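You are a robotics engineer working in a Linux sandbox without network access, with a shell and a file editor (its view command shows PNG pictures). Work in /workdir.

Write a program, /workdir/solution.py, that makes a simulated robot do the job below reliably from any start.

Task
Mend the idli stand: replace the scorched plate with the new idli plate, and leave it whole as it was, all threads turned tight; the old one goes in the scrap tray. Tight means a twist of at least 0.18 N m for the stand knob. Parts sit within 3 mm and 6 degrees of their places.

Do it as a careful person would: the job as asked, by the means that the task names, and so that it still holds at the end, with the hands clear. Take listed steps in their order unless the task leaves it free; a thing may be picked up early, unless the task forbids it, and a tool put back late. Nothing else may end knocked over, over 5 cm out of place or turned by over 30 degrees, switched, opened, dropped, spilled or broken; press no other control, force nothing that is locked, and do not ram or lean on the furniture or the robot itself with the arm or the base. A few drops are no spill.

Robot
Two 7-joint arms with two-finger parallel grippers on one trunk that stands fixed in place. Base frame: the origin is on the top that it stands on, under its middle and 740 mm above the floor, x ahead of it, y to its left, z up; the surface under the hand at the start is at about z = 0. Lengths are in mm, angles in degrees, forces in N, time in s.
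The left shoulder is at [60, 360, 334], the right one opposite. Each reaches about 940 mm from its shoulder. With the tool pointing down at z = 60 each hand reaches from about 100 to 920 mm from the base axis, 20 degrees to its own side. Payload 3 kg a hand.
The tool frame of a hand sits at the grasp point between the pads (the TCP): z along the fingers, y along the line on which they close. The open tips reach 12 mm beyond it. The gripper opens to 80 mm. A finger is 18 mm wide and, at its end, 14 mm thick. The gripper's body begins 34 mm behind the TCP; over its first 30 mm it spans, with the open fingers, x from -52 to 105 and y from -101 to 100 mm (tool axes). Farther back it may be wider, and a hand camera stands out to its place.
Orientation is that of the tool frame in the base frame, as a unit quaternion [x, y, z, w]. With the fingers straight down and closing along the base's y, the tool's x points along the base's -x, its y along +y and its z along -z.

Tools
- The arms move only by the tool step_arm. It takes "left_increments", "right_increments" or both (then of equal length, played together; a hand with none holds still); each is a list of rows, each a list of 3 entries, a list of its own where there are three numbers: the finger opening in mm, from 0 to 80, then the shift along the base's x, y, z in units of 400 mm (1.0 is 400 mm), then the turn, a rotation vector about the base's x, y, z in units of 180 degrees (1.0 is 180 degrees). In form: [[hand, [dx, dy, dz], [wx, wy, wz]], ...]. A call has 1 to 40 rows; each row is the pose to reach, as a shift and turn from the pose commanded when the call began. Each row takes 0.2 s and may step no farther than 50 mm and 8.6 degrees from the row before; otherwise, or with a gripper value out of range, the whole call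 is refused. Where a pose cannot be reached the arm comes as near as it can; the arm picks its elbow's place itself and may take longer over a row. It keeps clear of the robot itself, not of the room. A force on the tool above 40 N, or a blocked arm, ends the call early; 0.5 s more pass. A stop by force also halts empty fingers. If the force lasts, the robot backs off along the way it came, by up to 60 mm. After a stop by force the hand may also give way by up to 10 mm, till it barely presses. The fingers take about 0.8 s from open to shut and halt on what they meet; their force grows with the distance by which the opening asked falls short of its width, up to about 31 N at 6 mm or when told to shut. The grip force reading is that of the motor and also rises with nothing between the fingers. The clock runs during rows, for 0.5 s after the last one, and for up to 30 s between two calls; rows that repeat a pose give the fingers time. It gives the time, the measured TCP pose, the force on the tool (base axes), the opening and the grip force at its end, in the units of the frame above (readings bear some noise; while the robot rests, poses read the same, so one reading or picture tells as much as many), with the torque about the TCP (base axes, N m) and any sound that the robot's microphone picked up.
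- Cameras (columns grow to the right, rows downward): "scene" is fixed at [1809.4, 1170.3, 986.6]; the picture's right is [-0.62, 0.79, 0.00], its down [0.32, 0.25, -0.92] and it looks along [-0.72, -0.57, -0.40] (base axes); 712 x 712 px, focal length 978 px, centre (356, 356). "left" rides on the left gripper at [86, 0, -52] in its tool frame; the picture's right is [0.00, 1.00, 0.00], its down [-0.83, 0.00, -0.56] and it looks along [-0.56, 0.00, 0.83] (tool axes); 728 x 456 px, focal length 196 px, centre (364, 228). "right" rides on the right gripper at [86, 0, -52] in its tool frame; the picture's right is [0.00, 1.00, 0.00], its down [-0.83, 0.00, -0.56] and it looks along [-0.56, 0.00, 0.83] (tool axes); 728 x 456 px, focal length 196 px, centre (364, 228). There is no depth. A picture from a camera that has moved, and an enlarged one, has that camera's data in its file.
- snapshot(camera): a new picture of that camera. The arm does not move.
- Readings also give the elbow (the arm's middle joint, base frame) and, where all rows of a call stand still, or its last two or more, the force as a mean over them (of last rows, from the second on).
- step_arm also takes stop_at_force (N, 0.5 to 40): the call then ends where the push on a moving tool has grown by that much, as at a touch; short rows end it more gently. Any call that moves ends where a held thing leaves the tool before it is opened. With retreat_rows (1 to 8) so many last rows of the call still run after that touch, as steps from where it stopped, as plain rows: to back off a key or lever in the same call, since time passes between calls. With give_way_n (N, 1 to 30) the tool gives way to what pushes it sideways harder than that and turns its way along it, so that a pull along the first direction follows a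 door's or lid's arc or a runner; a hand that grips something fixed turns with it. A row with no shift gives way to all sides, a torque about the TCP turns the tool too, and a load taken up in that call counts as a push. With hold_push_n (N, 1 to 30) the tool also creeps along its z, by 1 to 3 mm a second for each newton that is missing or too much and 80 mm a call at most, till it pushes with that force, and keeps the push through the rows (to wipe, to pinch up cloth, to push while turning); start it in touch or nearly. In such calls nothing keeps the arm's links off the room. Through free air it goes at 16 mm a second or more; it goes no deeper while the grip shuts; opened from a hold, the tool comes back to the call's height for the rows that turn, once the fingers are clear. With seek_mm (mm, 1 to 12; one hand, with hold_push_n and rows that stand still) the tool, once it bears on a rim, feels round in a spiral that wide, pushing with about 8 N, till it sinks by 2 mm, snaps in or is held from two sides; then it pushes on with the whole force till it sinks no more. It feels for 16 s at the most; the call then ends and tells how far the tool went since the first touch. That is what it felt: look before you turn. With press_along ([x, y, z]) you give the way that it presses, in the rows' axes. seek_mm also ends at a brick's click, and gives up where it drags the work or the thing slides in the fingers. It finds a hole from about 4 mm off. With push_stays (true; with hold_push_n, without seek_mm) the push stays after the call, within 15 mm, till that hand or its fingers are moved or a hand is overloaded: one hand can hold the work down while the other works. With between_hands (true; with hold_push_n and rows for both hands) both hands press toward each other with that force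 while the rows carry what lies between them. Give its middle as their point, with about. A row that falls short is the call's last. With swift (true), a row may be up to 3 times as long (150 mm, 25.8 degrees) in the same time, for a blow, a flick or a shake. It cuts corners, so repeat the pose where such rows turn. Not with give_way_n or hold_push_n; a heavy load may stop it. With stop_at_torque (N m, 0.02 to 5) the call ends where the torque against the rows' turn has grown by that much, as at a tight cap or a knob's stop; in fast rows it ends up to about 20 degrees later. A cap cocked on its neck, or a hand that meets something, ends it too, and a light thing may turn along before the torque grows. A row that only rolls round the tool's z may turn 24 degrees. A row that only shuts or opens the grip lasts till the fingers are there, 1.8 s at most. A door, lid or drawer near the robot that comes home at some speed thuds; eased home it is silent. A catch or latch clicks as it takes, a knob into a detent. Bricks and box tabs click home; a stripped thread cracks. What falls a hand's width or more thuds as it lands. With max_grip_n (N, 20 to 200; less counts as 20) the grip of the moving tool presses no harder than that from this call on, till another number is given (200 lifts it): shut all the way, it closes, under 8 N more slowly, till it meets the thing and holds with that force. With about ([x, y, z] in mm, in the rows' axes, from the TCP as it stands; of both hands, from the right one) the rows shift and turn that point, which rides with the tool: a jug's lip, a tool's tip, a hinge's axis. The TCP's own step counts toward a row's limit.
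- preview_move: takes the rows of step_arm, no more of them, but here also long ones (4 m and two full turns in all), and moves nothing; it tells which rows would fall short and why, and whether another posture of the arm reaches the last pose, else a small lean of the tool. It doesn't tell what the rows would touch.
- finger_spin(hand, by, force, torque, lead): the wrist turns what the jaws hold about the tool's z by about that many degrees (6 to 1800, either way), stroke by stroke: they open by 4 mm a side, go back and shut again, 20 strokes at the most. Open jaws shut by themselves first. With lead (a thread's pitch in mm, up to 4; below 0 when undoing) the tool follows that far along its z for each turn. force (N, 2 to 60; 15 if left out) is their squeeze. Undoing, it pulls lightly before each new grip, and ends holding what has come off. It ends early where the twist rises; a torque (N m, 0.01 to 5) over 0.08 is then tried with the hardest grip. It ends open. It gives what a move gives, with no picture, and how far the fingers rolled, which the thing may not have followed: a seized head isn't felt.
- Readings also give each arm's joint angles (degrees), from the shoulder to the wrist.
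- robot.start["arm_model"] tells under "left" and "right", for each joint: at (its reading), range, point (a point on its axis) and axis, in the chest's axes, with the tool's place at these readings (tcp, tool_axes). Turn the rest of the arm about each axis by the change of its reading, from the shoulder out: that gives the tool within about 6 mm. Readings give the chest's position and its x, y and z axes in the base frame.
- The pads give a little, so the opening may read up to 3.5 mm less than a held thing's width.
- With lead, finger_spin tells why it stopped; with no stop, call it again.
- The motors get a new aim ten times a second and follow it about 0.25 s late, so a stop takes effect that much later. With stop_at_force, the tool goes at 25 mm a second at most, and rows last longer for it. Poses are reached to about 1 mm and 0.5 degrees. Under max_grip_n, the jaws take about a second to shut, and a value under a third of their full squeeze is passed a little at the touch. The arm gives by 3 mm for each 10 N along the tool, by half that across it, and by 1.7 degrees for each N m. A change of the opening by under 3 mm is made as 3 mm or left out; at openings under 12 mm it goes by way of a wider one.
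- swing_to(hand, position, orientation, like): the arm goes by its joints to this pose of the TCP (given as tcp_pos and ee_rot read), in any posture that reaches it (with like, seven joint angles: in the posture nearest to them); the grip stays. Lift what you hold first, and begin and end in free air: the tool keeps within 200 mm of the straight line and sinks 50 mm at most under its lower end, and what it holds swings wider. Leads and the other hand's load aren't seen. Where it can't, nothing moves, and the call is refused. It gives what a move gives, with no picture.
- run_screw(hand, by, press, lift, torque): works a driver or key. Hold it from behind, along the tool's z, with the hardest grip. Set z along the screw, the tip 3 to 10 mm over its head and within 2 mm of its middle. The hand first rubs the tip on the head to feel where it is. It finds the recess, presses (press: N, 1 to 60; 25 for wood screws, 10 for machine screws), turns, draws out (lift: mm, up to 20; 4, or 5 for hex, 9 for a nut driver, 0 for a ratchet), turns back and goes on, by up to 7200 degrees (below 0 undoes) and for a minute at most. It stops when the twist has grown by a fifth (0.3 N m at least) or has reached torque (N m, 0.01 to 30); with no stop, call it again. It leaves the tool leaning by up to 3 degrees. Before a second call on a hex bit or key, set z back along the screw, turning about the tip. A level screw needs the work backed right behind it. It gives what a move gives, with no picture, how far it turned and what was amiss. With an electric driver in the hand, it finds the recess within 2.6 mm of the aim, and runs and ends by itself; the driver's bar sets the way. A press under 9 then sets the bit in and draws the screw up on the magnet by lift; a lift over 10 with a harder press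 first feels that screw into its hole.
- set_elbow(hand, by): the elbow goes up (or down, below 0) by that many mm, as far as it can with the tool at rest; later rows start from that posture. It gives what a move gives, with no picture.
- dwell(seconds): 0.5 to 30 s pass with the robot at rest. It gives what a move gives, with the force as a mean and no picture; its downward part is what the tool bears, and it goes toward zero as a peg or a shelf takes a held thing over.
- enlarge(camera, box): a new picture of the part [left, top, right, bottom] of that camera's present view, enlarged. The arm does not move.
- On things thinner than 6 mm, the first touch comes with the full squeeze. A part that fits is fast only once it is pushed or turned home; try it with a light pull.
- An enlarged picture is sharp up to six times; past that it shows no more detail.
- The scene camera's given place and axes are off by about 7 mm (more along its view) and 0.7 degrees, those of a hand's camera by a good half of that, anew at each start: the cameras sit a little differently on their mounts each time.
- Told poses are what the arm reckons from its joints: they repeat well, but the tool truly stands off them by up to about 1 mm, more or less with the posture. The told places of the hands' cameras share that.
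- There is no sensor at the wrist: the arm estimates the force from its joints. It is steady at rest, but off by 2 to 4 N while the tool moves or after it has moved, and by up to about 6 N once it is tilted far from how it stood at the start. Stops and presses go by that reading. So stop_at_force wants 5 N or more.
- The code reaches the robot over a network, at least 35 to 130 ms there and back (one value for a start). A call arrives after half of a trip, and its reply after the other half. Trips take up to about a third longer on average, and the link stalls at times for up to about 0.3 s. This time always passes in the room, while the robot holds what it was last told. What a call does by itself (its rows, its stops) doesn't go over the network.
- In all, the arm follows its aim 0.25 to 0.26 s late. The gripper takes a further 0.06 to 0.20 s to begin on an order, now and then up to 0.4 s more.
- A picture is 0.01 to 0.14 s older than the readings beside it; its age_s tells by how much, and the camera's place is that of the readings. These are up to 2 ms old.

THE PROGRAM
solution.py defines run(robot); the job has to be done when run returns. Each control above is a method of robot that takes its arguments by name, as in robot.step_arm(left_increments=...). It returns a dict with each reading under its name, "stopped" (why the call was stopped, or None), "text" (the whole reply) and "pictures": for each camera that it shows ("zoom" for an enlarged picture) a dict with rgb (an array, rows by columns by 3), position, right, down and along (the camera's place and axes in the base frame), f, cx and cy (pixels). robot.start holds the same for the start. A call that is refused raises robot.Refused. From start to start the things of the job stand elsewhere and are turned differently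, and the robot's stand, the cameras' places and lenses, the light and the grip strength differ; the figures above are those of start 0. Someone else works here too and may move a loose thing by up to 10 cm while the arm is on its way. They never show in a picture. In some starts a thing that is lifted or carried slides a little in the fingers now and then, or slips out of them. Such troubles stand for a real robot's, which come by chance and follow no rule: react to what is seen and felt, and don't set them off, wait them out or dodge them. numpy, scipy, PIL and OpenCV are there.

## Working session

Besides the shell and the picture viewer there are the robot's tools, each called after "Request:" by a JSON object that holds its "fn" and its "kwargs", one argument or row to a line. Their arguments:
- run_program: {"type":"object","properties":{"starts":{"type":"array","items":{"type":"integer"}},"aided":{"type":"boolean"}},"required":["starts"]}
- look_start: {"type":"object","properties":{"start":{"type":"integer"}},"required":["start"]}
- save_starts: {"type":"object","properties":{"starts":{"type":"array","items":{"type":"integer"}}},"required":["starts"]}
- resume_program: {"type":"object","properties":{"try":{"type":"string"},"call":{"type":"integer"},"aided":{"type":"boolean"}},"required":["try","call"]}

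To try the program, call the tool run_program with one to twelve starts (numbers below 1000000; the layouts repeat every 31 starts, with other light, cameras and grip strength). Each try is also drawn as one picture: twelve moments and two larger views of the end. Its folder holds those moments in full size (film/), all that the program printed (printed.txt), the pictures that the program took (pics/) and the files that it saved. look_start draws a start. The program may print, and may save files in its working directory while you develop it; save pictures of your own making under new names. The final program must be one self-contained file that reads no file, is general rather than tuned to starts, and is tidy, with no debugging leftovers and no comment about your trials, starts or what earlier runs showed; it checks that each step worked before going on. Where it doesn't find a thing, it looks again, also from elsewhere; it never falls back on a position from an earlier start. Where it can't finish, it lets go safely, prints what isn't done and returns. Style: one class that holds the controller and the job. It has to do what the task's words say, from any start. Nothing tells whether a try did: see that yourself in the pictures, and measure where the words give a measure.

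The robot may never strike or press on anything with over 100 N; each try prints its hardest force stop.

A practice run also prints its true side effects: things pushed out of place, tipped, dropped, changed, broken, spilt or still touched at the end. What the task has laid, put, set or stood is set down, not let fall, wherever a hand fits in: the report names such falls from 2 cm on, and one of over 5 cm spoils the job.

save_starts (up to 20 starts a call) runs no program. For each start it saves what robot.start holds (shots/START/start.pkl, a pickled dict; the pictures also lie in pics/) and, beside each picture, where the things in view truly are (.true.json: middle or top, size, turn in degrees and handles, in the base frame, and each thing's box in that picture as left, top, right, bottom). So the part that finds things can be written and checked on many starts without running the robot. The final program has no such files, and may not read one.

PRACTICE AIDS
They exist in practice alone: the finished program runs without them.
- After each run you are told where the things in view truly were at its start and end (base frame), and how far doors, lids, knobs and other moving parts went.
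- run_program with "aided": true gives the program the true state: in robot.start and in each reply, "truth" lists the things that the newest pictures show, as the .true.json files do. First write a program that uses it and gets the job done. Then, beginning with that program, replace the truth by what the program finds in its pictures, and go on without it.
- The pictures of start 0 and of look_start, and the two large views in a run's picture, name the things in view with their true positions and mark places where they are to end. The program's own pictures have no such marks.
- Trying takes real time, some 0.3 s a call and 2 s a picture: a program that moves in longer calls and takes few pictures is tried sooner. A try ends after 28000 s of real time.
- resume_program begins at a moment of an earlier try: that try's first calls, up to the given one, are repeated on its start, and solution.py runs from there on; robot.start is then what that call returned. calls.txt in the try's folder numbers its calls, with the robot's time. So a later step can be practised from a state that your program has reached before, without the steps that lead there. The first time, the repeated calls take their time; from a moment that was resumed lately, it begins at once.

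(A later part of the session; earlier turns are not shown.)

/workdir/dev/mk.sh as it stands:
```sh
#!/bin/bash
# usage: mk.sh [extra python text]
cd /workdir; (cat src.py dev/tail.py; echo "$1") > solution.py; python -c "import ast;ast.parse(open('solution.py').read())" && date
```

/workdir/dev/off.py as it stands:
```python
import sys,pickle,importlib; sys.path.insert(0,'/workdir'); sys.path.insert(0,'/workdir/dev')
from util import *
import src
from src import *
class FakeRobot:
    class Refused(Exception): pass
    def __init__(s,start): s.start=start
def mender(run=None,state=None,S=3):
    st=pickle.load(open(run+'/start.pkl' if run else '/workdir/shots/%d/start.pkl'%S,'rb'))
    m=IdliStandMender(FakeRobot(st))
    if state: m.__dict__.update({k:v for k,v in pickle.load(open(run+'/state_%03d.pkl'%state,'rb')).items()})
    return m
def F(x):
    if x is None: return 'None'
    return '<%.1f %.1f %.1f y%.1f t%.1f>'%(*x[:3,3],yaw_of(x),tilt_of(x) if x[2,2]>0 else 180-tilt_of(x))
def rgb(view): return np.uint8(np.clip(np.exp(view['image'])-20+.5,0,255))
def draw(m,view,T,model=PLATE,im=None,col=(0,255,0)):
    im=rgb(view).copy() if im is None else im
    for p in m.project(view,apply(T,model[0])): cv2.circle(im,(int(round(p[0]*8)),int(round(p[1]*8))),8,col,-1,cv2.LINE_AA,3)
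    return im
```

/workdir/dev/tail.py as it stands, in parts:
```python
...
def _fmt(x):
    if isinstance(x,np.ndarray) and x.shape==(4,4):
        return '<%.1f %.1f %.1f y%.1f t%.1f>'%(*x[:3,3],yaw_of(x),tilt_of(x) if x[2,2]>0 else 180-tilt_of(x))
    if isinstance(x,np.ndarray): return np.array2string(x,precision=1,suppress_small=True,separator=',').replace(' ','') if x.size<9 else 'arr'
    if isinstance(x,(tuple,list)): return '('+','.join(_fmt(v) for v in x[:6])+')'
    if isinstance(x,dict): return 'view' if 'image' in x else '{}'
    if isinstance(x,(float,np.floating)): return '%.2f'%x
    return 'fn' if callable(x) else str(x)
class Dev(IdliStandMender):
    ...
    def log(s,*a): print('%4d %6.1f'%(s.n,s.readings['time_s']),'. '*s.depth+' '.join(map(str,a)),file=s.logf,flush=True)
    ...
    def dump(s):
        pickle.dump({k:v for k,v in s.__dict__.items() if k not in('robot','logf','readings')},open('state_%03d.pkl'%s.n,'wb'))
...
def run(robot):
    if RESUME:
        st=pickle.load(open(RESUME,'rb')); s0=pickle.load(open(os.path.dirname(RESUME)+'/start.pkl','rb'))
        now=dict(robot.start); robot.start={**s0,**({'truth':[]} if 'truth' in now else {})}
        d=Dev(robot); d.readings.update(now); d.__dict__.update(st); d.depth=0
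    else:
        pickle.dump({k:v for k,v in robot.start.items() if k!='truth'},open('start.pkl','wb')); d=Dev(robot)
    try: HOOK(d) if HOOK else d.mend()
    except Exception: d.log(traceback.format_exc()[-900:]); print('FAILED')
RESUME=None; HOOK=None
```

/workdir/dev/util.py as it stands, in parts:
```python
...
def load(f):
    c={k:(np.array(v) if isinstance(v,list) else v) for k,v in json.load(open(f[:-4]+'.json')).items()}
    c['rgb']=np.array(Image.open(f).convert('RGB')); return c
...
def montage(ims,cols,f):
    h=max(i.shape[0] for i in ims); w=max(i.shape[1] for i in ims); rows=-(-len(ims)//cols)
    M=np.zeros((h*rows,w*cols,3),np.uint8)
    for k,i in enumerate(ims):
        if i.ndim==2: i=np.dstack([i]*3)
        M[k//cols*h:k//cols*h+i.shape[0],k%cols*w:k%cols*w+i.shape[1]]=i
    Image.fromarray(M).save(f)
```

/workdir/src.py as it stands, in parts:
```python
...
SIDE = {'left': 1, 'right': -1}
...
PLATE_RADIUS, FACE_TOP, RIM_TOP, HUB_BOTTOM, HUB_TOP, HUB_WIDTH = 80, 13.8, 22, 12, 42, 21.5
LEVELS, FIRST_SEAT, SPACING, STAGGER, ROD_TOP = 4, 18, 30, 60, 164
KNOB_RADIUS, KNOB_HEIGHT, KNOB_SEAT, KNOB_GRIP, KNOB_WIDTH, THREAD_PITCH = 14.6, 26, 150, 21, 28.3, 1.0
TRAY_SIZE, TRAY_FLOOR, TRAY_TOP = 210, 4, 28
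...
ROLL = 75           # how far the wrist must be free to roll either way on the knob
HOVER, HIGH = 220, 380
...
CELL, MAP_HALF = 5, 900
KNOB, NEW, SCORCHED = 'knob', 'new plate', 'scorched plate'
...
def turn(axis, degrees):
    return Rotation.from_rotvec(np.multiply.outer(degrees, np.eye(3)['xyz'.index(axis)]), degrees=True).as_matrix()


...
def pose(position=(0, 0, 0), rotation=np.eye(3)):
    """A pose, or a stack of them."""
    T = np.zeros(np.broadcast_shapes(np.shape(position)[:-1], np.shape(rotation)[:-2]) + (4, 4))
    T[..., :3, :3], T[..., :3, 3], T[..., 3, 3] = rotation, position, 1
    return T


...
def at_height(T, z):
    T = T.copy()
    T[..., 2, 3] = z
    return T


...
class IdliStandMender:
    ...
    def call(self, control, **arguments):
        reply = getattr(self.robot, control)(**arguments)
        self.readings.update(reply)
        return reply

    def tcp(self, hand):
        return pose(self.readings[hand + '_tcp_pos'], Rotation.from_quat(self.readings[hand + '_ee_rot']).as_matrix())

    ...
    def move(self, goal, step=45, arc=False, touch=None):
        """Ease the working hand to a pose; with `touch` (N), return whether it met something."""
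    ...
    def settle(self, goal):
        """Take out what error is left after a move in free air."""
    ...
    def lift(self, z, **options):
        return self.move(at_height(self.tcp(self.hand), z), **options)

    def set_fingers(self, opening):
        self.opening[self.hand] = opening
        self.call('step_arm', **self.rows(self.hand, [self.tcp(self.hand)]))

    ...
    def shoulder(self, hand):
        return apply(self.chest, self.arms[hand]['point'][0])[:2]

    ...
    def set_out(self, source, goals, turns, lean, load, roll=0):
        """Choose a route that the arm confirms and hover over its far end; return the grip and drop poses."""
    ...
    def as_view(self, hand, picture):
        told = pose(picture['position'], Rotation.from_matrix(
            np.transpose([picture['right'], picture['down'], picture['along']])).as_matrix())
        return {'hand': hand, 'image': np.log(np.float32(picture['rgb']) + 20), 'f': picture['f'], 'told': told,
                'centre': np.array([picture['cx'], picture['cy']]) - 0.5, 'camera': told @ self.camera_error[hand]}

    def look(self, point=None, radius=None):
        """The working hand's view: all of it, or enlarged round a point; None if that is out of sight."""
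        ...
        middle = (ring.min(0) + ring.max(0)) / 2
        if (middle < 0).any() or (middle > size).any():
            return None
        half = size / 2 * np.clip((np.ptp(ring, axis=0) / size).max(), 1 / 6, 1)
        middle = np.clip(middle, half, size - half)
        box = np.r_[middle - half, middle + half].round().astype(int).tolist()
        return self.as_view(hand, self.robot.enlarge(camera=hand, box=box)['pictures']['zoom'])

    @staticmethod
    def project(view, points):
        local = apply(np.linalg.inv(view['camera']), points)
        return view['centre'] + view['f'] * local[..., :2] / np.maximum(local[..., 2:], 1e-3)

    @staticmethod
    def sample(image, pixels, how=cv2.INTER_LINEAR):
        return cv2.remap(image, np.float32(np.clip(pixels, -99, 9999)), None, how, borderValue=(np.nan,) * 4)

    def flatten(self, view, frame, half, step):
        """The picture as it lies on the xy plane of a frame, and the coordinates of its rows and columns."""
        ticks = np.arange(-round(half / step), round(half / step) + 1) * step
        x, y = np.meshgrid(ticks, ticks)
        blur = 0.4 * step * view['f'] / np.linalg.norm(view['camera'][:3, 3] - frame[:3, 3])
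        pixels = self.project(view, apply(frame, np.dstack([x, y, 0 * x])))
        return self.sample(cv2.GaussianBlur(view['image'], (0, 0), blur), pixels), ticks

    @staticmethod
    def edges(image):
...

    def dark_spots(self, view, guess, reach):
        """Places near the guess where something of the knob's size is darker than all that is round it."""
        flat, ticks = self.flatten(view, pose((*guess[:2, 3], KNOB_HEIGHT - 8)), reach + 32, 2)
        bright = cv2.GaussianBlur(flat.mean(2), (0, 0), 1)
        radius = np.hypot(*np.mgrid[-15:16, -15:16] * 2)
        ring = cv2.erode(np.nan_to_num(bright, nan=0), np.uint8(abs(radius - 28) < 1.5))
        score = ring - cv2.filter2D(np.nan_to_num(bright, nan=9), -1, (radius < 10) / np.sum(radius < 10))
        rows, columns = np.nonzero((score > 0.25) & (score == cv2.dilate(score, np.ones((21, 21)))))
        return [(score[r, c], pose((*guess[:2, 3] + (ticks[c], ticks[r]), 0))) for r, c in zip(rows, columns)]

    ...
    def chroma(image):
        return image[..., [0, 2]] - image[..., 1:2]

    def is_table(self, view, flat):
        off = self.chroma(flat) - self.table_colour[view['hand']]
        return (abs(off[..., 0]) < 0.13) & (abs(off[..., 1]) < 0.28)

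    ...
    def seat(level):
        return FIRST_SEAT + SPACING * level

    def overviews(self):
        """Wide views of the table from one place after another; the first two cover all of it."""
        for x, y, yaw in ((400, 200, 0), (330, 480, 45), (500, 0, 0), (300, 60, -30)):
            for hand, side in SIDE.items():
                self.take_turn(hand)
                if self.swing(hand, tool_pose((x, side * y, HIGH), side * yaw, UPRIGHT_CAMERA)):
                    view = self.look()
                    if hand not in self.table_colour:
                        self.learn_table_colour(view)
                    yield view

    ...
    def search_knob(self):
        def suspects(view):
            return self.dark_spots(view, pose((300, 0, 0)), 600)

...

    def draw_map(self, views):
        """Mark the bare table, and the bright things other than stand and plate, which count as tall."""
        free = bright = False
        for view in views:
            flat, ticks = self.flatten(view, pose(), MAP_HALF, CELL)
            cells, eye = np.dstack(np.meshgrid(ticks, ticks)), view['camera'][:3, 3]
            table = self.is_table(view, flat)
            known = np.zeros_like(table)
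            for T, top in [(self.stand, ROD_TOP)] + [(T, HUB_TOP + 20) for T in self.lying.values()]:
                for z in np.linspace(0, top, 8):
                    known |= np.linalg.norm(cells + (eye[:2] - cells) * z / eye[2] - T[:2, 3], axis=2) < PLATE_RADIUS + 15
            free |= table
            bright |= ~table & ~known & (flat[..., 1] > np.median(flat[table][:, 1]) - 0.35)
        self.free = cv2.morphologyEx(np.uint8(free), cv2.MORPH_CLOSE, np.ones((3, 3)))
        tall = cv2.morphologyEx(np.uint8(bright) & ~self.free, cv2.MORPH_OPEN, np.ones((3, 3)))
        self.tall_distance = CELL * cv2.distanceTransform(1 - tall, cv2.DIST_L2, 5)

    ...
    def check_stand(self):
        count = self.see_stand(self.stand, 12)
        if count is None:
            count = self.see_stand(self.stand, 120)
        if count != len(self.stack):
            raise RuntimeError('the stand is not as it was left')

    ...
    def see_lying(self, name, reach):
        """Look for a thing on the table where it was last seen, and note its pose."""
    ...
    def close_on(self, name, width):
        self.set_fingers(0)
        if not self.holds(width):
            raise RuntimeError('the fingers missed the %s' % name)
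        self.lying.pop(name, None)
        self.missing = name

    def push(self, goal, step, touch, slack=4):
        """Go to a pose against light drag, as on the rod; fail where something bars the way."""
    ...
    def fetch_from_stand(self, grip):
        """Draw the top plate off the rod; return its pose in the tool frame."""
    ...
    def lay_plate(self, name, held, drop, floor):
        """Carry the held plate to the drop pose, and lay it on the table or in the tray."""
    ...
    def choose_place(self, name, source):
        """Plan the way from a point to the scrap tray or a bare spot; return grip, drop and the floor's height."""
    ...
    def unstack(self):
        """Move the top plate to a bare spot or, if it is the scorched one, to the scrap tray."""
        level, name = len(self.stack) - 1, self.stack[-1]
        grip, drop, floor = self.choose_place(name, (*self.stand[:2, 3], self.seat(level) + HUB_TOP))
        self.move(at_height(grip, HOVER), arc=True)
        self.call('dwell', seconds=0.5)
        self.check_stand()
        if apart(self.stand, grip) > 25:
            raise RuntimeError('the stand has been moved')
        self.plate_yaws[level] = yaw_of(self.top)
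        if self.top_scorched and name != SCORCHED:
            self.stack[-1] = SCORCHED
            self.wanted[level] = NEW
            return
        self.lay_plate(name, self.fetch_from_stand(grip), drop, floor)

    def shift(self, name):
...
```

```bash
cd /workdir && python - <<'E'
s=open('src.py').read()
a=s.index("    def dark_spots("); b=s.index("    @staticmethod\n    def chroma")
s=s[:a]+'''    def grey_spots(self, view, guess, reach, step):
        """Grey patches near the guess that are round, dark and of the knob's size, as (likeness, pose)."""
        flat, ticks = self.flatten(view, pose((*guess[:2, 3], KNOB_HEIGHT - 1)), reach + 2 * KNOB_RADIUS, step)
        off = self.chroma(flat) - self.table_colour[view['hand']]
        grey, found = np.uint8((off[..., 1] > 0.3) & (off[..., 0] < 0.13)), []
        for contour in cv2.findContours(grey, cv2.RETR_EXTERNAL, cv2.CHAIN_APPROX_NONE)[0]:
            patch = cv2.drawContours(np.zeros_like(grey), [contour], 0, 1, -1)
            spots = ticks[np.argwhere(patch)[:, ::-1]]
            if len(spots) > 20 and np.median(flat[patch > 0, 1]) < np.nanmedian(flat[..., 1]) - 0.3:
                radii = 2 * np.sqrt(np.linalg.eigvalsh(np.cov(spots.T)))
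                found.append((1 - abs(radii / KNOB_RADIUS - 1).max(), pose((*guess[:2, 3] + spots.mean(0), 0))))
        return [spot for spot in found if spot[0] > 0.5]

    def find_knob(self, view, guess, reach):
        """The pose of the knob standing near the guess, or None."""
        spots = self.grey_spots(view, guess, reach, 0.5) if view else []
        likeness, T = max(spots, key=lambda spot: spot[0], default=(0, None))
        return T if likeness > 0.85 else None

'''+s[b:]
s=s.replace("return self.dark_spots(view, pose((300, 0, 0)), 600)","return self.grey_spots(view, pose((300, 0, 0)), 600, 2.5)")
s=s.replace("""        for view in views:
            flat, ticks = self.flatten(view, pose(), MAP_HALF, CELL)
            cells, eye = np.dstack(np.meshgrid(ticks, ticks)), view['camera'][:3, 3]
            table = self.is_table(view, flat)
            known = np.zeros_like(table)
            for T, top in [(self.stand, ROD_TOP)] + [(T, HUB_TOP + 20) for T in self.lying.values()]:
                for z in np.linspace(0, top, 8):
                    known |= np.linalg.norm(cells + (eye[:2] - cells) * z / eye[2] - T[:2, 3], axis=2) < PLATE_RADIUS + 15
""","""        columns = [(self.stand[:2, 3], PLATE_RADIUS + 15, ROD_TOP), (self.tray[:2, 3], 0.75 * TRAY_SIZE, TRAY_TOP), ((0, 0), 110, 330)]
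        columns += [(T[:2, 3], PLATE_RADIUS + 15, HUB_TOP + 20) for T in self.lying.values()]
        columns += [(self.shoulder(hand), 150, 330) for hand in SIDE]
        for view in views:
            flat, ticks = self.flatten(self.without_hand(view), pose(), MAP_HALF, CELL)
            cells, eye = np.dstack(np.meshgrid(ticks, ticks)), view['camera'][:3, 3]
            table = self.is_table(view, flat)
            known = np.zeros_like(table)
            for middle, radius, top in columns:
                for z in np.linspace(0, top, 8):
                    known |= np.linalg.norm(cells + (eye[:2] - cells) * z / eye[2] - middle, axis=2) < radius
""")
s=s.replace('''    def draw_map(self, views):
        """Mark the bare table, and the bright things other than stand and plate, which count as tall."""
''','''    @staticmethod
    def without_hand(view):
        """A wide view with the open fingers and the gripper's body blanked out."""
        rows, columns = np.indices(view['image'].shape[:2])
        aside, below = abs(columns - view['centre'][0]) / view['f'], (rows - view['centre'][1]) / view['f']
        hidden = (below > 0.8) | ((below > 0.2) & (aside > 0.28) & (aside < 0.5 + 1.15 * below))
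        return dict(view, image=np.where(hidden[..., None], np.float32('nan'), view['image']))

    def draw_map(self, views):
        """Mark the bare table; whatever is bright and neither a part of the job nor the robot counts as tall."""
''')
s=s.replace("""        level, name = len(self.stack) - 1, self.stack[-1]
        grip, drop, floor = self.choose_place(name, (*self.stand[:2, 3], self.seat(level) + HUB_TOP))
""","""        level, name = len(self.stack) - 1, self.stack[-1]
        grip, drop, floor = self.choose_place(name if level else SCORCHED, (*self.stand[:2, 3], self.seat(level) + HUB_TOP))
""")
s=s.replace("""        if self.top_scorched and name != SCORCHED:
            self.stack[-1] = SCORCHED
            self.wanted[level] = NEW
            return
        self.lay_plate(name, self.fetch_from_stand(grip), drop, floor)
""","""        if self.top_scorched:
            self.stack[-1], self.wanted[level] = SCORCHED, NEW
        if self.top_scorched == (floor == TRAY_FLOOR):
            self.lay_plate(self.stack[-1], self.fetch_from_stand(grip), drop, floor)
        elif not self.top_scorched:
            raise RuntimeError('no plate looks scorched')
""")
open('src.py','w').write(s)
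E
python - <<'E'
import sys,glob,time; sys.path.insert(0,'dev')
from off import *
for S,n,h,xy in ((3,85,'right',(184,185)),(0,82,'left',(431,10)),(10,80,'left',(465,-96))):
    run='runs/016_start%d'%S
    m=mender(run,n)
    fs=sorted(glob.glob(run+'/pics/*.png'))
    for f in fs:
        if 'scene' in f or '000_' in f: continue
        pic=load(f); hand='left' if 'left' in f else 'right' if 'right' in f else h
        v=m.as_view(hand,pic)
        if int(f.split('/')[-1][:3])<n: continue
        p=m.project(v,[(*xy,20)])[0]
        if not (20<p[0]<700 and 20<p[1]<440): continue
        sp=m.grey_spots(v,pose((*xy,0)),110,0.5) if 'zoom' in f else m.grey_spots(v,pose((300,0,0)),600,2.5)
        print(S,f[-13:],p.round(),[(round(s,2),T[:2,3].round(1).tolist()) for s,T in sp])
ims=[]
for run,n in (('runs/016_start0',171),('runs/016_start10',181)):
    m=mender(run,n)
    views=[m.as_view(h,load(sorted(glob.glob(run+'/pics/*_%s.png'%h))[1])) for h in SIDE]
    m.draw_map(views)
    im=np.dstack([m.free*120]*3).astype(np.uint8); im[m.tall_distance==0]=(255,255,0)
    ims.append(cv2.resize(im,None,fx=2,fy=2,interpolation=0))
ims+=[rgb(m.without_hand(v)) for v in views]
montage(ims,2,'/tmp/m.png')
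E
```

```text
3 /105_zoom.png [365. 289.] [(np.float64(0.95), [184.8, 183.6])]
3 106_right.png [363. 175.] [(np.float64(0.8), [185.1, 183.0])]
3 /132_zoom.png [458.  35.] [(np.float64(0.84), [191.1, 182.4])]
3 /142_left.png [294.  61.] [(np.float64(0.79), [185.1, 187.2])]
3 /151_zoom.png [ 88. 365.] []
3 /165_zoom.png [197. 286.] []
3 /176_left.png [148. 115.] [(np.float64(0.76), [186.7, 179.7])]
3 /195_zoom.png [495.  61.] [(np.float64(0.84), [191.8, 182.5])]
3 /206_left.png [237.  87.] [(np.float64(0.78), [182.9, 187.2])]
3 /216_left.png [249. 336.] []
3 /221_left.png [377. 142.] [(np.float64(0.78), [184.1, 181.2])]
3 /238_zoom.png [181. 119.] [(np.float64(0.78), [188.2, 188.1])]
3 /248_left.png [378. 143.] [(np.float64(0.77), [184.4, 181.2])]
3 /255_zoom.png [491.  51.] [(np.float64(0.84), [191.6, 182.1])]
3 /258_zoom.png [157. 137.] [(np.float64(0.84), [183.3, 190.7])]
3 /273_zoom.png [184. 116.] []
3 /276_zoom.png [480.  43.] [(np.float64(0.84), [191.8, 182.8])]
3 /291_left.png [435. 178.] [(np.float64(0.82), [185.6, 184.5])]
3 /318_zoom.png [493.  66.] [(np.float64(0.84), [192.0, 182.6])]
3 /333_left.png [448. 190.] [(np.float64(0.83), [186.0, 184.0])]
3 /339_zoom.png [ 38. 357.] []
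3 /360_zoom.png [189. 270.] []
3 /368_zoom.png [ 77. 333.] []
3 /369_left.png [245. 325.] []
3 /375_zoom.png [110.  50.] [(np.float64(0.87), [188.5, 187.1])]
3 /396_zoom.png [199. 128.] []
3 /408_zoom.png [128. 101.] [(np.float64(0.86), [188.7, 187.8])]
3 /409_left.png [251. 230.] [(np.float64(0.8), [186.0, 185.1])]
3 /425_zoom.png [504. 382.] []
3 /428_zoom.png [361. 312.] [(np.float64(0.89), [184.8, 183.2])]
0 /100_zoom.png [372. 283.] [(np.float64(0.95), [430.4, 10.1])]
0 /101_left.png [365. 173.] [(np.float64(0.51), [339.5, -140.5]), (np.float64(0.54), [680.2, -204.6]), (np.float64(0.58), [693.0, -250.0])]
0 /111_zoom.png [568.  75.] [(np.float64(0.9), [435.8, 12.7])]
0 /121_zoom.png [495. 165.] []
0 /125_zoom.png [628.  79.] []
0 132_right.png [589. 147.] [(np.float64(0.55), [304.1, -188.7])]
0 /143_zoom.png [149. 378.] []
0 /152_zoom.png [245. 341.] []
0 /155_zoom.png [562. 201.] [(np.float64(0.87), [427.4, 0.7])]
0 162_right.png [535. 250.] []
0 /171_zoom.png [635.  58.] [(np.float64(0.93), [436.3, 12.7])]
0 /185_zoom.png [494. 166.] []
10 /098_zoom.png [363. 284.] [(np.float64(0.95), [464.1, -94.8])]
10 /099_left.png [363. 174.] [(np.float64(0.76), [462.7, -94.8])]
10 /122_zoom.png [472. 420.] []
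10 /142_zoom.png [ 31. 373.] []
10 /152_zoom.png [168. 313.] []/workdir/dev/off.py:16: RuntimeWarning: invalid value encountered in cast
  def rgb(view): return np.uint8(np.clip(np.exp(view['image'])-20+.5,0,255))
```

View /tmp/m.png

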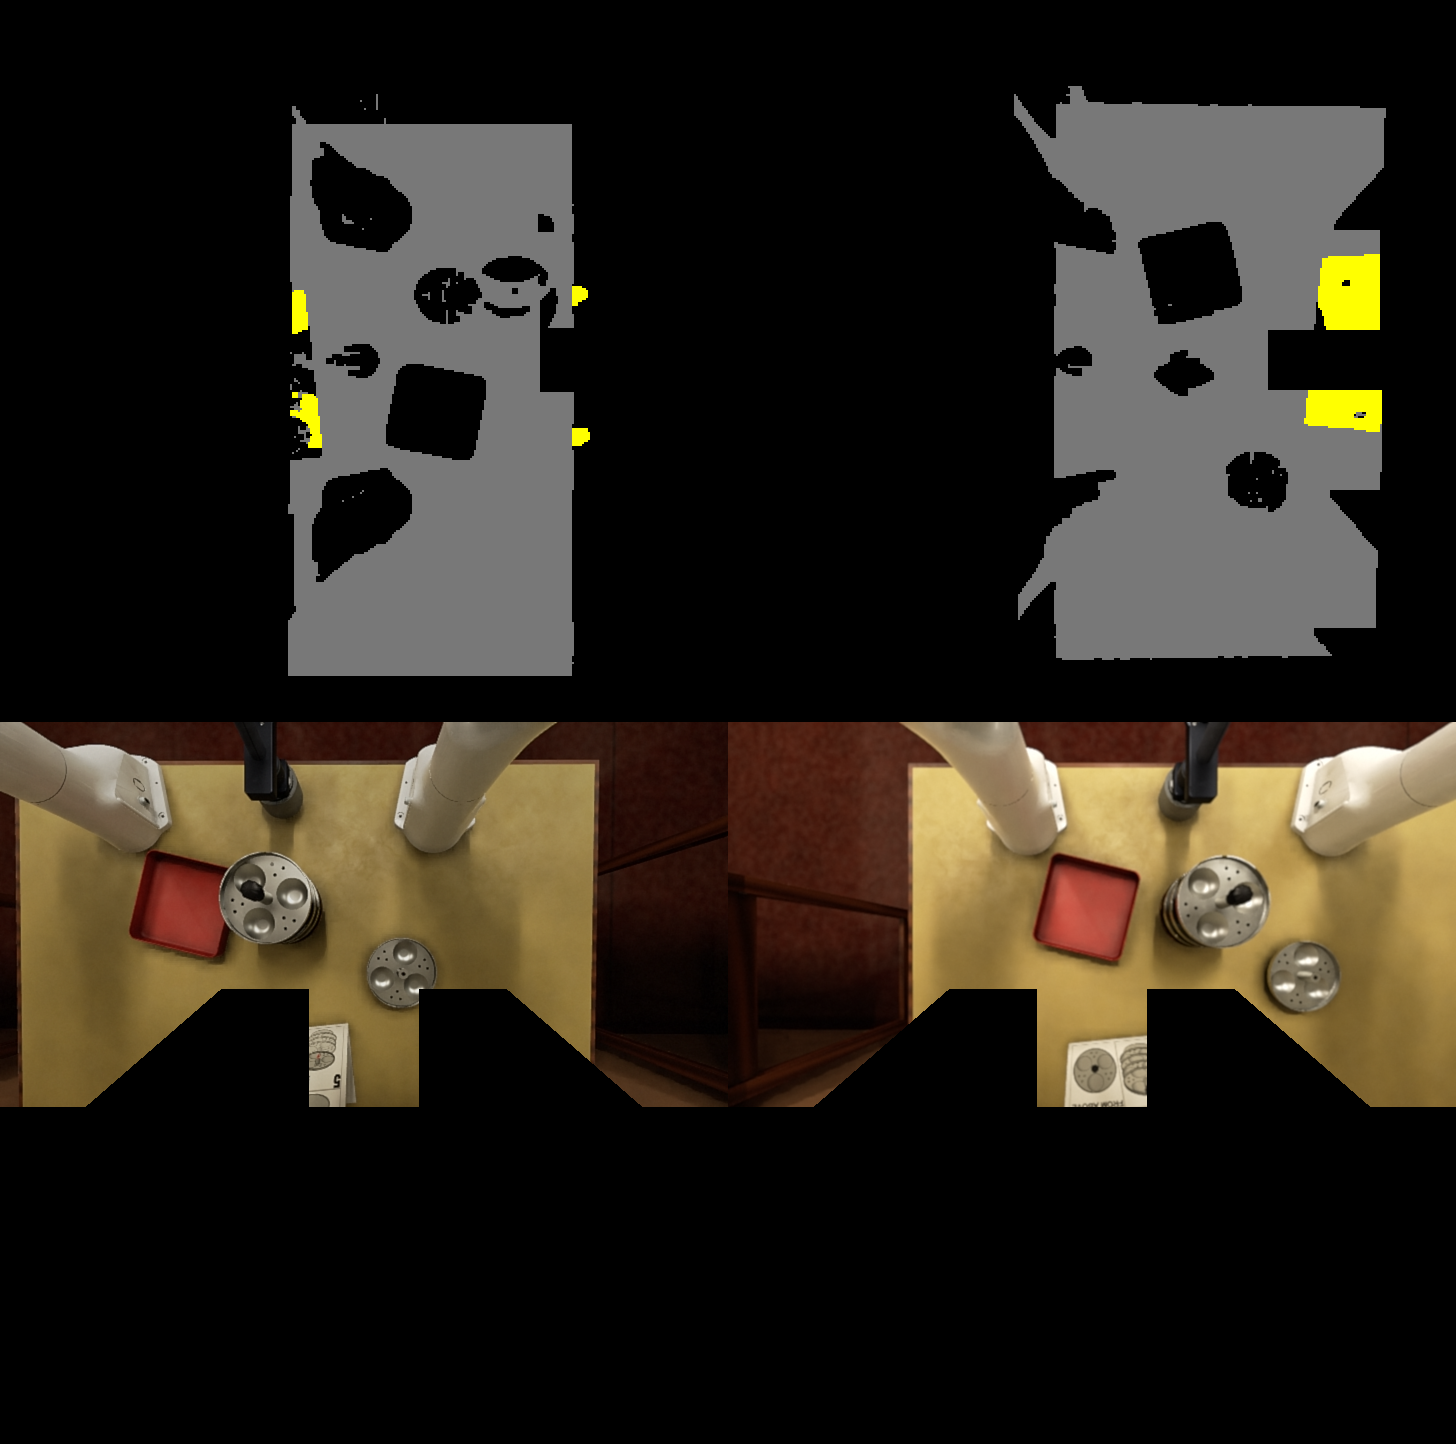

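```bash
cd /workdir && python - <<'E'
s=open('src.py').read()
s=s.replace("(below > 0.2) & (aside > 0.28) & (aside < 0.5 + 1.15 * below)","(below > 0.24) & (aside > 0.31) & (aside < 0.45 + below)")
s=s.replace("((400, 200, 0), (330, 480, 45), (500, 0, 0), (300, 60, -30))","((400, 125, 0), (330, 480, 45), (500, 0, 0), (300, 60, -30))")
s=s.replace("KNOB_WIDTH, THREAD_PITCH = 14.6,","KNOB_WIDTH, THREAD_PITCH = 14,")
s=s.replace("return T if likeness > 0.85 else None","return T if likeness > 0.82 else None")
open('src.py','w').write(s)
E
cat > dev/h1.py <<'E'
RESUME='/workdir/runs/016_start3/state_373.pkl'
def st(d,tag):
    h=d.hand; r=d.readings
    T={t['name']:t for t in d.robot.snapshot(camera=h)['truth']}
    d.log(tag,_fmt(d.tcp(h)),'F',r[h+'_wrist_force'],'M',r[h+'_moment'],'w',r[h+'_gripper_width'],[(k[-4:],T[k]['centre'],T[k]['yaw']) for k in T if k[-4:] in('knob','foot')])
def HOOK(d):
    self=d
    grip, drop = self.set_out((*self.lying[KNOB][:2, 3], KNOB_GRIP), [(*self.stand[:2, 3], KNOB_SEAT + KNOB_GRIP)], np.arange(-60, 61, 30), 0, 20, ROLL)
    self.call('dwell', seconds=0.5)
    self.check_stand()
    drop[:2, 3] = self.stand[:2, 3]
    self.move(at_height(grip, HOVER), arc=True)
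    self.call('dwell', seconds=0.5)
    grip[:2, 3] = self.see_lying(KNOB, 110)[:2, 3]
    self.move(at_height(grip, 110))
    self.call('dwell', seconds=0.5)
    grip[:2, 3] = self.see_lying(KNOB, 20)[:2, 3]
    self.set_fingers(50)
    self.settle(at_height(grip, grip[2, 3] + 25))
    self.push(grip, 8, 6, 2)
    self.close_on(KNOB, KNOB_WIDTH)
    st(d,'gripped')
    self.lift(HOVER - 15, step=30)
    self.call('dwell', seconds=0.5)
    st(d,'lifted'); self.look(self.tcp(d.hand)[:3,3],30)
    self.move(at_height(drop, HOVER - 15), 30, arc=True)
    self.move(at_height(drop, ROD_TOP + KNOB_GRIP + 4), 10)
    self.settle(at_height(drop, ROD_TOP + KNOB_GRIP + 4))
    st(d,'over'); self.look(self.tcp(d.hand)[:3,3]-(0,0,15),30)
    self.move(drop, 3, touch=6)
    st(d,'touched')
    for _ in range(6):
        r=self.call('finger_spin', hand=self.hand, by=1440, force=25, lead=THREAD_PITCH, torque=0.06)
        d.log(r['text'][:300].replace('\n',' | '))
        st(d,'spun')
        if r['stopped']: break
    d.dump()
    self.look(self.tcp(d.hand)[:3,3]-(0,0,15),30)
E
dev/mk.sh "$(cat dev/h1.py)"
```

```text
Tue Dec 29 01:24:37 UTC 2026
```

Request:
{"fn": "resume_program", "kwargs": {
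  "try": "016_start3",
  "call": 373,
  "aided": true
}}

```text
start 3: the program ran to its end; ended at 859 s after 47 calls; force stops 0; side effects: none; picture: runs/017_start3/film.png
truly, at the start (base frame, mm): idli stand foot middle [369.0, 232.0, 82.0], turned -36.0 degrees; idli plate middle [245.0, 368.0, 21.0], turned -78.0 degrees; idli plate middle [369.0, 232.0, 69.0], turned 24.0 degrees; idli plate middle [368.0, 232.0, 99.0], turned -36.0 degrees; idli plate middle [369.0, 232.0, 129.0], turned 24.0 degrees; stand knob middle [369.0, 232.0, 163.0], turned -36.0 degrees; scorched plate middle [369.0, 232.0, 39.0], turned -36.0 degrees; scrap top [270.0, -13.0, 4.0], turned -89.0 degrees; idli stand leaflet middle [660.0, 242.0, 133.0], turned -85.0 degrees; scrap tray middle [270.0, -13.0, 14.0], turned -89.0 degrees
truly, at the end (base frame, mm): idli stand foot middle [361.0, 235.0, 82.0], turned -39.0 degrees; idli plate middle [361.0, 236.0, 39.0], turned -40.0 degrees; idli plate middle [361.0, 235.0, 69.0], turned 20.0 degrees; idli plate middle [361.0, 235.0, 99.0], turned -39.0 degrees; idli plate middle [361.0, 235.0, 129.0], turned 20.0 degrees; stand knob middle [361.0, 235.0, 168.0], turned 95.0 degrees; scorched plate middle [270.0, -13.0, 25.0], turned -14.0 degrees; scrap top [270.0, -13.0, 4.0], turned -89.0 degrees; idli stand leaflet middle [660.0, 242.0, 133.0], turned -85.0 degrees; scrap tray middle [270.0, -13.0, 14.0], turned -89.0 degrees
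```

```bash
cd /workdir; cut -c1-420 runs/017_start3/log.txt; ls runs/017_start3/pics | grep png | tr '\n' ' '
```

```text
 377  786.7 PREVIEW right hand would fall short: row 21 (row 21: the arm would meet the other arm; short by 18.0 mm and 3.0 degrees; another posture of the arm reaches the last pose)
 379  788.3 PREVIEW right hand would fall short: row 20, 21 (row 20: the arm would meet the other arm; short by 18.0 mm and 6.0 degrees; another posture of the arm reaches the last pose)
 381  790.1 PREVIEW right hand would fall short: row 20, 21 (row 20: the arm would meet the other arm; short by 3.0 mm and 1.0 degrees; another posture of the arm reaches the last pose)
 383  791.7 PREVIEW right hand would fall short: row 20, 21 (row 20: the arm would meet the other arm; short by 20.0 mm and 7.0 degrees; another posture of the arm reaches the last pose)
 386  796.7 set_out r -> (<184.7 183.5 21.0 y150.0 t0.0>,<366.2 230.4 171.0 y150.0 t0.0>) [ 66  27  -4  98   2  55 -88]
 388  797.8 see_stand r -> 4 <366.6 229.8 107.8 y64.2 t0.2> False q0.83
 391  801.5 see_lying r knob 110 -> <184.7 183.3 0.0 y-0.0 t0.0> q0.83
 394  804.3 see_lying r knob 20 -> <185.2 183.3 0.0 y-0.0 t0.0> q0.83
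 400  812.2 close_on r knob 28.30 -> None <185.0 183.9 20.9 y150.5 t0.3> 28.6 37.1
 401  812.2 gripped <185.0 183.9 20.9 y150.5 t0.3> F [0.8, -2.5, 0.2] M [0.47, 0.12, 0.16] w 28.6 [('foot', [366.0, 231.0, 82.0], -26.0), ('knob', [184.0, 185.0, 13.0], -29.0)]
 404  816.0 lifted <185.0 183.6 205.2 y150.5 t0.3> F [-0.3, -1.6, 1.1] M [0.12, 0.1, -0.4] w 28.6 [('foot', [366.0, 231.0, 82.0], -26.0), ('knob', [184.0, 184.0, 198.0], -30.0)]
 414  826.2 over <366.4 230.5 188.6 y150.0 t0.2> F [-0.5, -1.7, 1.3] M [0.33, 0.09, 0.02] w 28.6 [('foot', [366.0, 231.0, 82.0], -26.0), ('knob', [366.0, 231.0, 182.0], -30.0)]
 416  826.2 STOP step_arm right [367.5, 229.9, 176.7] F [-0.4, -0.5, 0.8] M [0.08, 0.03, -0.05] w 28.6 stopped in row 10 (right hand): the force on the tool changed by as much as was asked; the commanded pose now  {}
 417  829.0 touched <367.5 229.9 176.7 y150.0 t0.1> F [-0.4, -0.5, 0.8] M [0.08, 0.03, -0.05] w 28.6 [('foot', [366.0, 230.0, 82.0], -26.0), ('knob', [366.0, 230.0, 169.0], -30.0)]
 418  829.0 STOP finger_spin right [361.6, 232.9, 175.1] F [-1.4, -0.3, 1.6] M [0.11, -0.12, -0.01] w 44.5 the twist at the wrist rose to the torque asked for {'fingers rolled': 221.0, 'strokes': 4}
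 418  858.3 time_s: 858.3 | left_tcp_pos: [280.2, 739.8, 499.6] | left_ee_rot: [-0.499, 0.866, 0.0, 0.0] | left_wrist_force: [-0.2, 0.6, -0.4] | left_mean force: [-0.11, 0.6, -0.49] | left_moment: [0.26, -0.19, -0.01] | left_gripper_width: 80.1 | left_gripper_force: 0.0 | left_joint angles: [-57.7, -21.5, -1.8, 116.5, -0.7, 85
 419  858.3 spun <361.6 232.9 175.1 y94.9 t0.2> F [-1.4, -0.3, 1.6] M [0.11, -0.12, -0.01] w 44.5 [('foot', [361.0, 235.0, 82.0], -39.0), ('knob', [361.0, 235.0, 168.0], 95.0)]
410_left.png 426_zoom.png 429_zoom.png 432_zoom.png 439_right.png 442_right.png 443_zoom.png 452_right.png 453_zoom.png 455_right.png 458_right.png 459_zoom.png 
```

```bash
cd /workdir && cat > dev/h1.py <<'E'
RESUME='/workdir/runs/016_start3/state_373.pkl'
def st(d,tag,truth=True):
    h=d.hand; r=d.readings
    T={t['name']:t for t in d.robot.snapshot(camera=h)['truth']} if truth else {}
    d.log(tag,_fmt(d.tcp(h)),'F',r[h+'_wrist_force'],'M',r[h+'_moment'],'w',r[h+'_gripper_width'],[(k[-4:],T[k]['centre'],T[k]['yaw']) for k in T if k[-4:] in('knob','foot')])
def roll(d,a,step=20,**k):
    T=d.tcp(d.hand); n=int(np.ceil(abs(a)/step))
    return d.call('step_arm',**d.rows(d.hand,[T@pose(rotation=turn('z',a*(i+1)/n)) for i in range(n)]),**k)
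def HOOK(d):
    self=d
    grip, drop = self.set_out((*self.lying[KNOB][:2, 3], KNOB_GRIP), [(*self.stand[:2, 3], KNOB_SEAT + KNOB_GRIP)], np.arange(-60, 61, 30), 0, 20, ROLL)
    self.call('dwell', seconds=0.5)
    self.check_stand()
    drop[:2, 3] = self.stand[:2, 3]
    self.move(at_height(grip, 110), arc=True)
    self.call('dwell', seconds=0.5)
    grip[:2, 3] = self.see_lying(KNOB, 20)[:2, 3]
    self.set_fingers(50)
    self.settle(at_height(grip, grip[2, 3] + 25))
    self.push(grip, 8, 6, 2)
    self.close_on(KNOB, KNOB_WIDTH)
    self.lift(HOVER - 15, step=30)
    self.move(at_height(drop, HOVER - 15), 30, arc=True)
    for i in range(4): self.call('dwell', seconds=0.5); st(d,'rest',False)
    for a in (10,10,10,10,-10,-10,-10,-10): roll(d,a,5); st(d,'air%d'%a,False)
    drop=drop@pose(rotation=turn('z',-ROLL))
    self.move(at_height(drop, ROD_TOP + KNOB_GRIP + 4), 10)
    self.settle(at_height(drop, ROD_TOP + KNOB_GRIP + 4))
    self.move(drop, 3, touch=6)
    st(d,'touched')
    for k in range(18):
        if k==0:
            for i in range(6): roll(d,25,12.5,hold_push_n=12); st(d,'part',False)
        else:
            r=roll(d,150,15,hold_push_n=12,stop_at_torque=0.25)
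        st(d,'stroke%d'%k)
        if k and r['stopped']: break
        self.set_fingers(42)
        z=self.tcp(d.hand)[2,3]
        self.move(at_height(drop,z)@pose(rotation=turn('z',75))); self.move(at_height(drop,z))
        self.set_fingers(0)
        st(d,'regrip',False)
    for i in range(6):
        roll(d,4,2,hold_push_n=20); st(d,'fine')
E
dev/mk.sh "$(cat dev/h1.py)"
```

```text
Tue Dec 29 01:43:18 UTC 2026
```

Request:
{"fn": "resume_program", "kwargs": {
  "try": "016_start3",
  "call": 373,
  "aided": true
}}

```text
start 3: the program ran to its end; ended at 867 s after 65 calls; force stops 0; side effects: none; picture: runs/018_start3/film.png
truly, at the start (base frame, mm): idli stand foot middle [369.0, 232.0, 82.0], turned -36.0 degrees; idli plate middle [245.0, 368.0, 21.0], turned -78.0 degrees; idli plate middle [369.0, 232.0, 69.0], turned 24.0 degrees; idli plate middle [368.0, 232.0, 99.0], turned -36.0 degrees; idli plate middle [369.0, 232.0, 129.0], turned 24.0 degrees; stand knob middle [369.0, 232.0, 163.0], turned -36.0 degrees; scorched plate middle [369.0, 232.0, 39.0], turned -36.0 degrees; scrap top [270.0, -13.0, 4.0], turned -89.0 degrees; idli stand leaflet middle [660.0, 242.0, 133.0], turned -85.0 degrees; scrap tray middle [270.0, -13.0, 14.0], turned -89.0 degrees
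truly, at the end (base frame, mm): idli stand foot middle [368.0, 231.0, 82.0], turned -29.0 degrees; idli plate middle [367.0, 231.0, 39.0], turned -30.0 degrees; idli plate middle [367.0, 231.0, 69.0], turned 30.0 degrees; idli plate middle [368.0, 230.0, 99.0], turned -30.0 degrees; idli plate middle [368.0, 230.0, 129.0], turned 30.0 degrees; stand knob middle [368.0, 231.0, 168.0], turned 110.0 degrees; scorched plate middle [270.0, -13.0, 25.0], turned -14.0 degrees; scrap top [270.0, -13.0, 4.0], turned -89.0 degrees; idli stand leaflet middle [660.0, 242.0, 133.0], turned -85.0 degrees; scrap tray middle [270.0, -13.0, 14.0], turned -89.0 degrees
FAILED
```

```bash
cd /workdir; cut -c1-200 runs/018_start3/log.txt | grep -v PREVIEW
```

```text
 386  796.6 set_out r -> (<184.7 183.5 21.0 y150.0 t0.0>,<366.2 230.4 171.0 y150.0 t0.0>) [ 66  27  -3  98   2  55 -88]
 388  797.7 see_stand r -> 4 <366.7 229.8 107.8 y64.1 t0.1> False q0.83
 391  801.6 see_lying r knob 20 -> <184.9 183.5 0.0 y-0.0 t0.0> q0.83
 400  812.1 close_on r knob 28.30 -> None <184.8 182.8 21.6 y149.9 t0.4> 28.1 36.8
 403  818.7 rest <366.1 230.1 204.6 y149.9 t0.1> F [-0.3, -1.2, 1.0] M [0.1, 0.15, -0.15] w 28.1 []
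 404  819.8 rest <366.1 230.1 204.6 y149.9 t0.1> F [-0.4, -1.2, 1.0] M [0.1, 0.13, -0.15] w 28.1 []
 405  820.9 rest <366.1 230.1 204.6 y149.9 t0.1> F [-0.3, -1.2, 1.0] M [0.1, 0.14, -0.16] w 28.1 []
 406  822.1 rest <366.1 230.1 204.6 y149.9 t0.1> F [-0.3, -1.2, 1.0] M [0.09, 0.14, -0.15] w 28.1 []
 407  823.1 air10 <366.0 230.2 204.6 y140.2 t0.1> F [-0.1, -1.9, 1.5] M [-0.1, 0.24, 0.0] w 28.1 []
 408  824.1 air10 <366.4 230.0 204.4 y130.2 t0.1> F [0.4, -1.4, 1.0] M [0.05, 0.2, -0.05] w 28.1 []
 409  825.1 air10 <366.0 230.2 204.3 y120.4 t0.1> F [-0.6, -1.5, 1.2] M [0.23, 0.08, 0.03] w 28.1 []
 410  826.1 air10 <366.0 230.2 204.6 y110.4 t0.3> F [-0.1, -1.8, 0.9] M [0.17, -0.03, 0.05] w 28.1 []
 411  827.2 air-10 <366.2 229.4 204.9 y120.1 t0.1> F [-1.3, -1.1, 0.0] M [0.08, 0.16, -0.04] w 28.1 []
 412  828.2 air-10 <366.5 229.5 204.6 y130.1 t0.1> F [-0.8, -0.4, 0.5] M [0.13, 0.08, -0.12] w 28.1 []
 413  829.3 air-10 <366.4 229.5 204.4 y140.2 t0.1> F [-0.1, 0.0, 0.2] M [0.11, 0.07, 0.0] w 28.1 []
 414  830.3 air-10 <366.5 229.6 205.2 y150.3 t0.1> F [-0.5, -1.7, 0.3] M [0.2, 0.1, -0.13] w 28.1 []
 422  839.7 STOP step_arm right [367.0, 229.9, 185.9] F [0.3, -2.1, 2.5] M [0.23, 0.17, -0.02] w 28.1 stopped in row 6 (right hand): the force on the tool changed by as much as was asked; the commande
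 423  841.5 touched <367.0 229.9 185.9 y-135.2 t0.3> F [0.3, -2.1, 2.5] M [0.23, 0.17, -0.02] w 28.1 [('foot', [366.0, 231.0, 82.0], -26.0), ('knob', [366.0, 229.0, 177.0], 45.0)]
 424  842.7 part <366.9 231.4 186.3 y-159.7 t0.4> F [-1.9, -0.9, 9.9] M [0.0, 0.12, 0.12] w 28.1 []
 425  843.7 part <367.0 230.4 177.6 y175.2 t0.3> F [2.7, 0.1, 0.9] M [0.02, 0.3, 0.08] w 28.1 []
 426  844.7 part <367.0 230.0 177.5 y150.3 t0.2> F [-0.7, -6.1, 12.4] M [-0.09, 0.23, -0.03] w 28.1 []
 427  845.7 part <366.1 230.3 177.2 y125.2 t0.3> F [-1.9, -3.7, 13.6] M [-0.14, 0.22, -0.11] w 28.1 []
 428  846.8 part <365.8 231.0 177.1 y100.2 t0.3> F [-3.8, -1.9, 11.1] M [-0.07, -0.25, -0.07] w 28.1 []
 429  847.8 part <365.0 230.9 177.4 y75.0 t0.3> F [-5.1, -2.0, 11.1] M [0.11, -0.01, -0.06] w 28.1 []
 430  847.8 stroke0 <365.0 230.9 177.4 y75.0 t0.3> F [-5.1, -2.0, 11.1] M [0.11, -0.01, -0.06] w 28.1 [('foot', [365.0, 232.0, 82.0], -28.0), ('knob', [365.0, 232.0, 169.0], -105.0)]
 434  857.7 regrip <366.1 230.6 177.4 y-135.1 t0.6> F [-3.3, 0.4, 1.4] M [0.29, -0.13, -0.1] w 28.6 []
 436  861.5 stroke1 <367.9 231.6 176.2 y75.1 t0.3> F [-1.8, -0.5, 14.8] M [0.28, 0.02, 0.03] w 28.1 [('foot', [368.0, 231.0, 82.0], -29.0), ('knob', [368.0, 231.0, 168.0], 110.0)]
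 438  866.8 Traceback (most recent call last):
  File "solution.py", line 1119, in run
    try: HOOK(d) if HOOK else d.mend()
         ~~~~^^^
  File "solution.py", line 1161, in HOOK
    self.move(at_height(drop,z)@pose(rotation=turn('z',75))); self.move(at_height(drop,z))
    ~~~~~~~~~^^^^^^^^^^^^^^^^^^^^^^^^^^^^^^^^^^^^^^^^^^^^^^^
  File "solution.py", line 182, in move
    raise RuntimeError('the %s hand fell short of its goal' % hand)
RuntimeError: the right hand fell short of its goal
```

```bash
cd /workdir && tail -5 runs/018_start3/calls.txt; cat runs/018_start3/printed.txt; python - <<'E'
t=open('dev/tail.py').read()
t=t.replace("except Exception: d.log(traceback.format_exc()[-900:]); print('FAILED')","except Exception: d.log(traceback.format_exc()[-700:]); d.log(d.readings['text'].replace('\\n',' | ')[-1500:]); print('FAILED')")
open('dev/tail.py','w').write(t)
import sys; sys.path.insert(0,'dev')
from util import *
montage([cv2.resize(load('shots/%d/pics/000_scene.png'%s)['rgb'],(474,474),interpolation=cv2.INTER_AREA) for s in (0,4,9,13,22,30)],3,'/tmp/m.png')
E
```

```text
434 857.7 s step_arm
435 861.5 s step_arm
436 861.6 s snapshot
437 863.1 s step_arm
438 866.8 s step_arm
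FAILED
```

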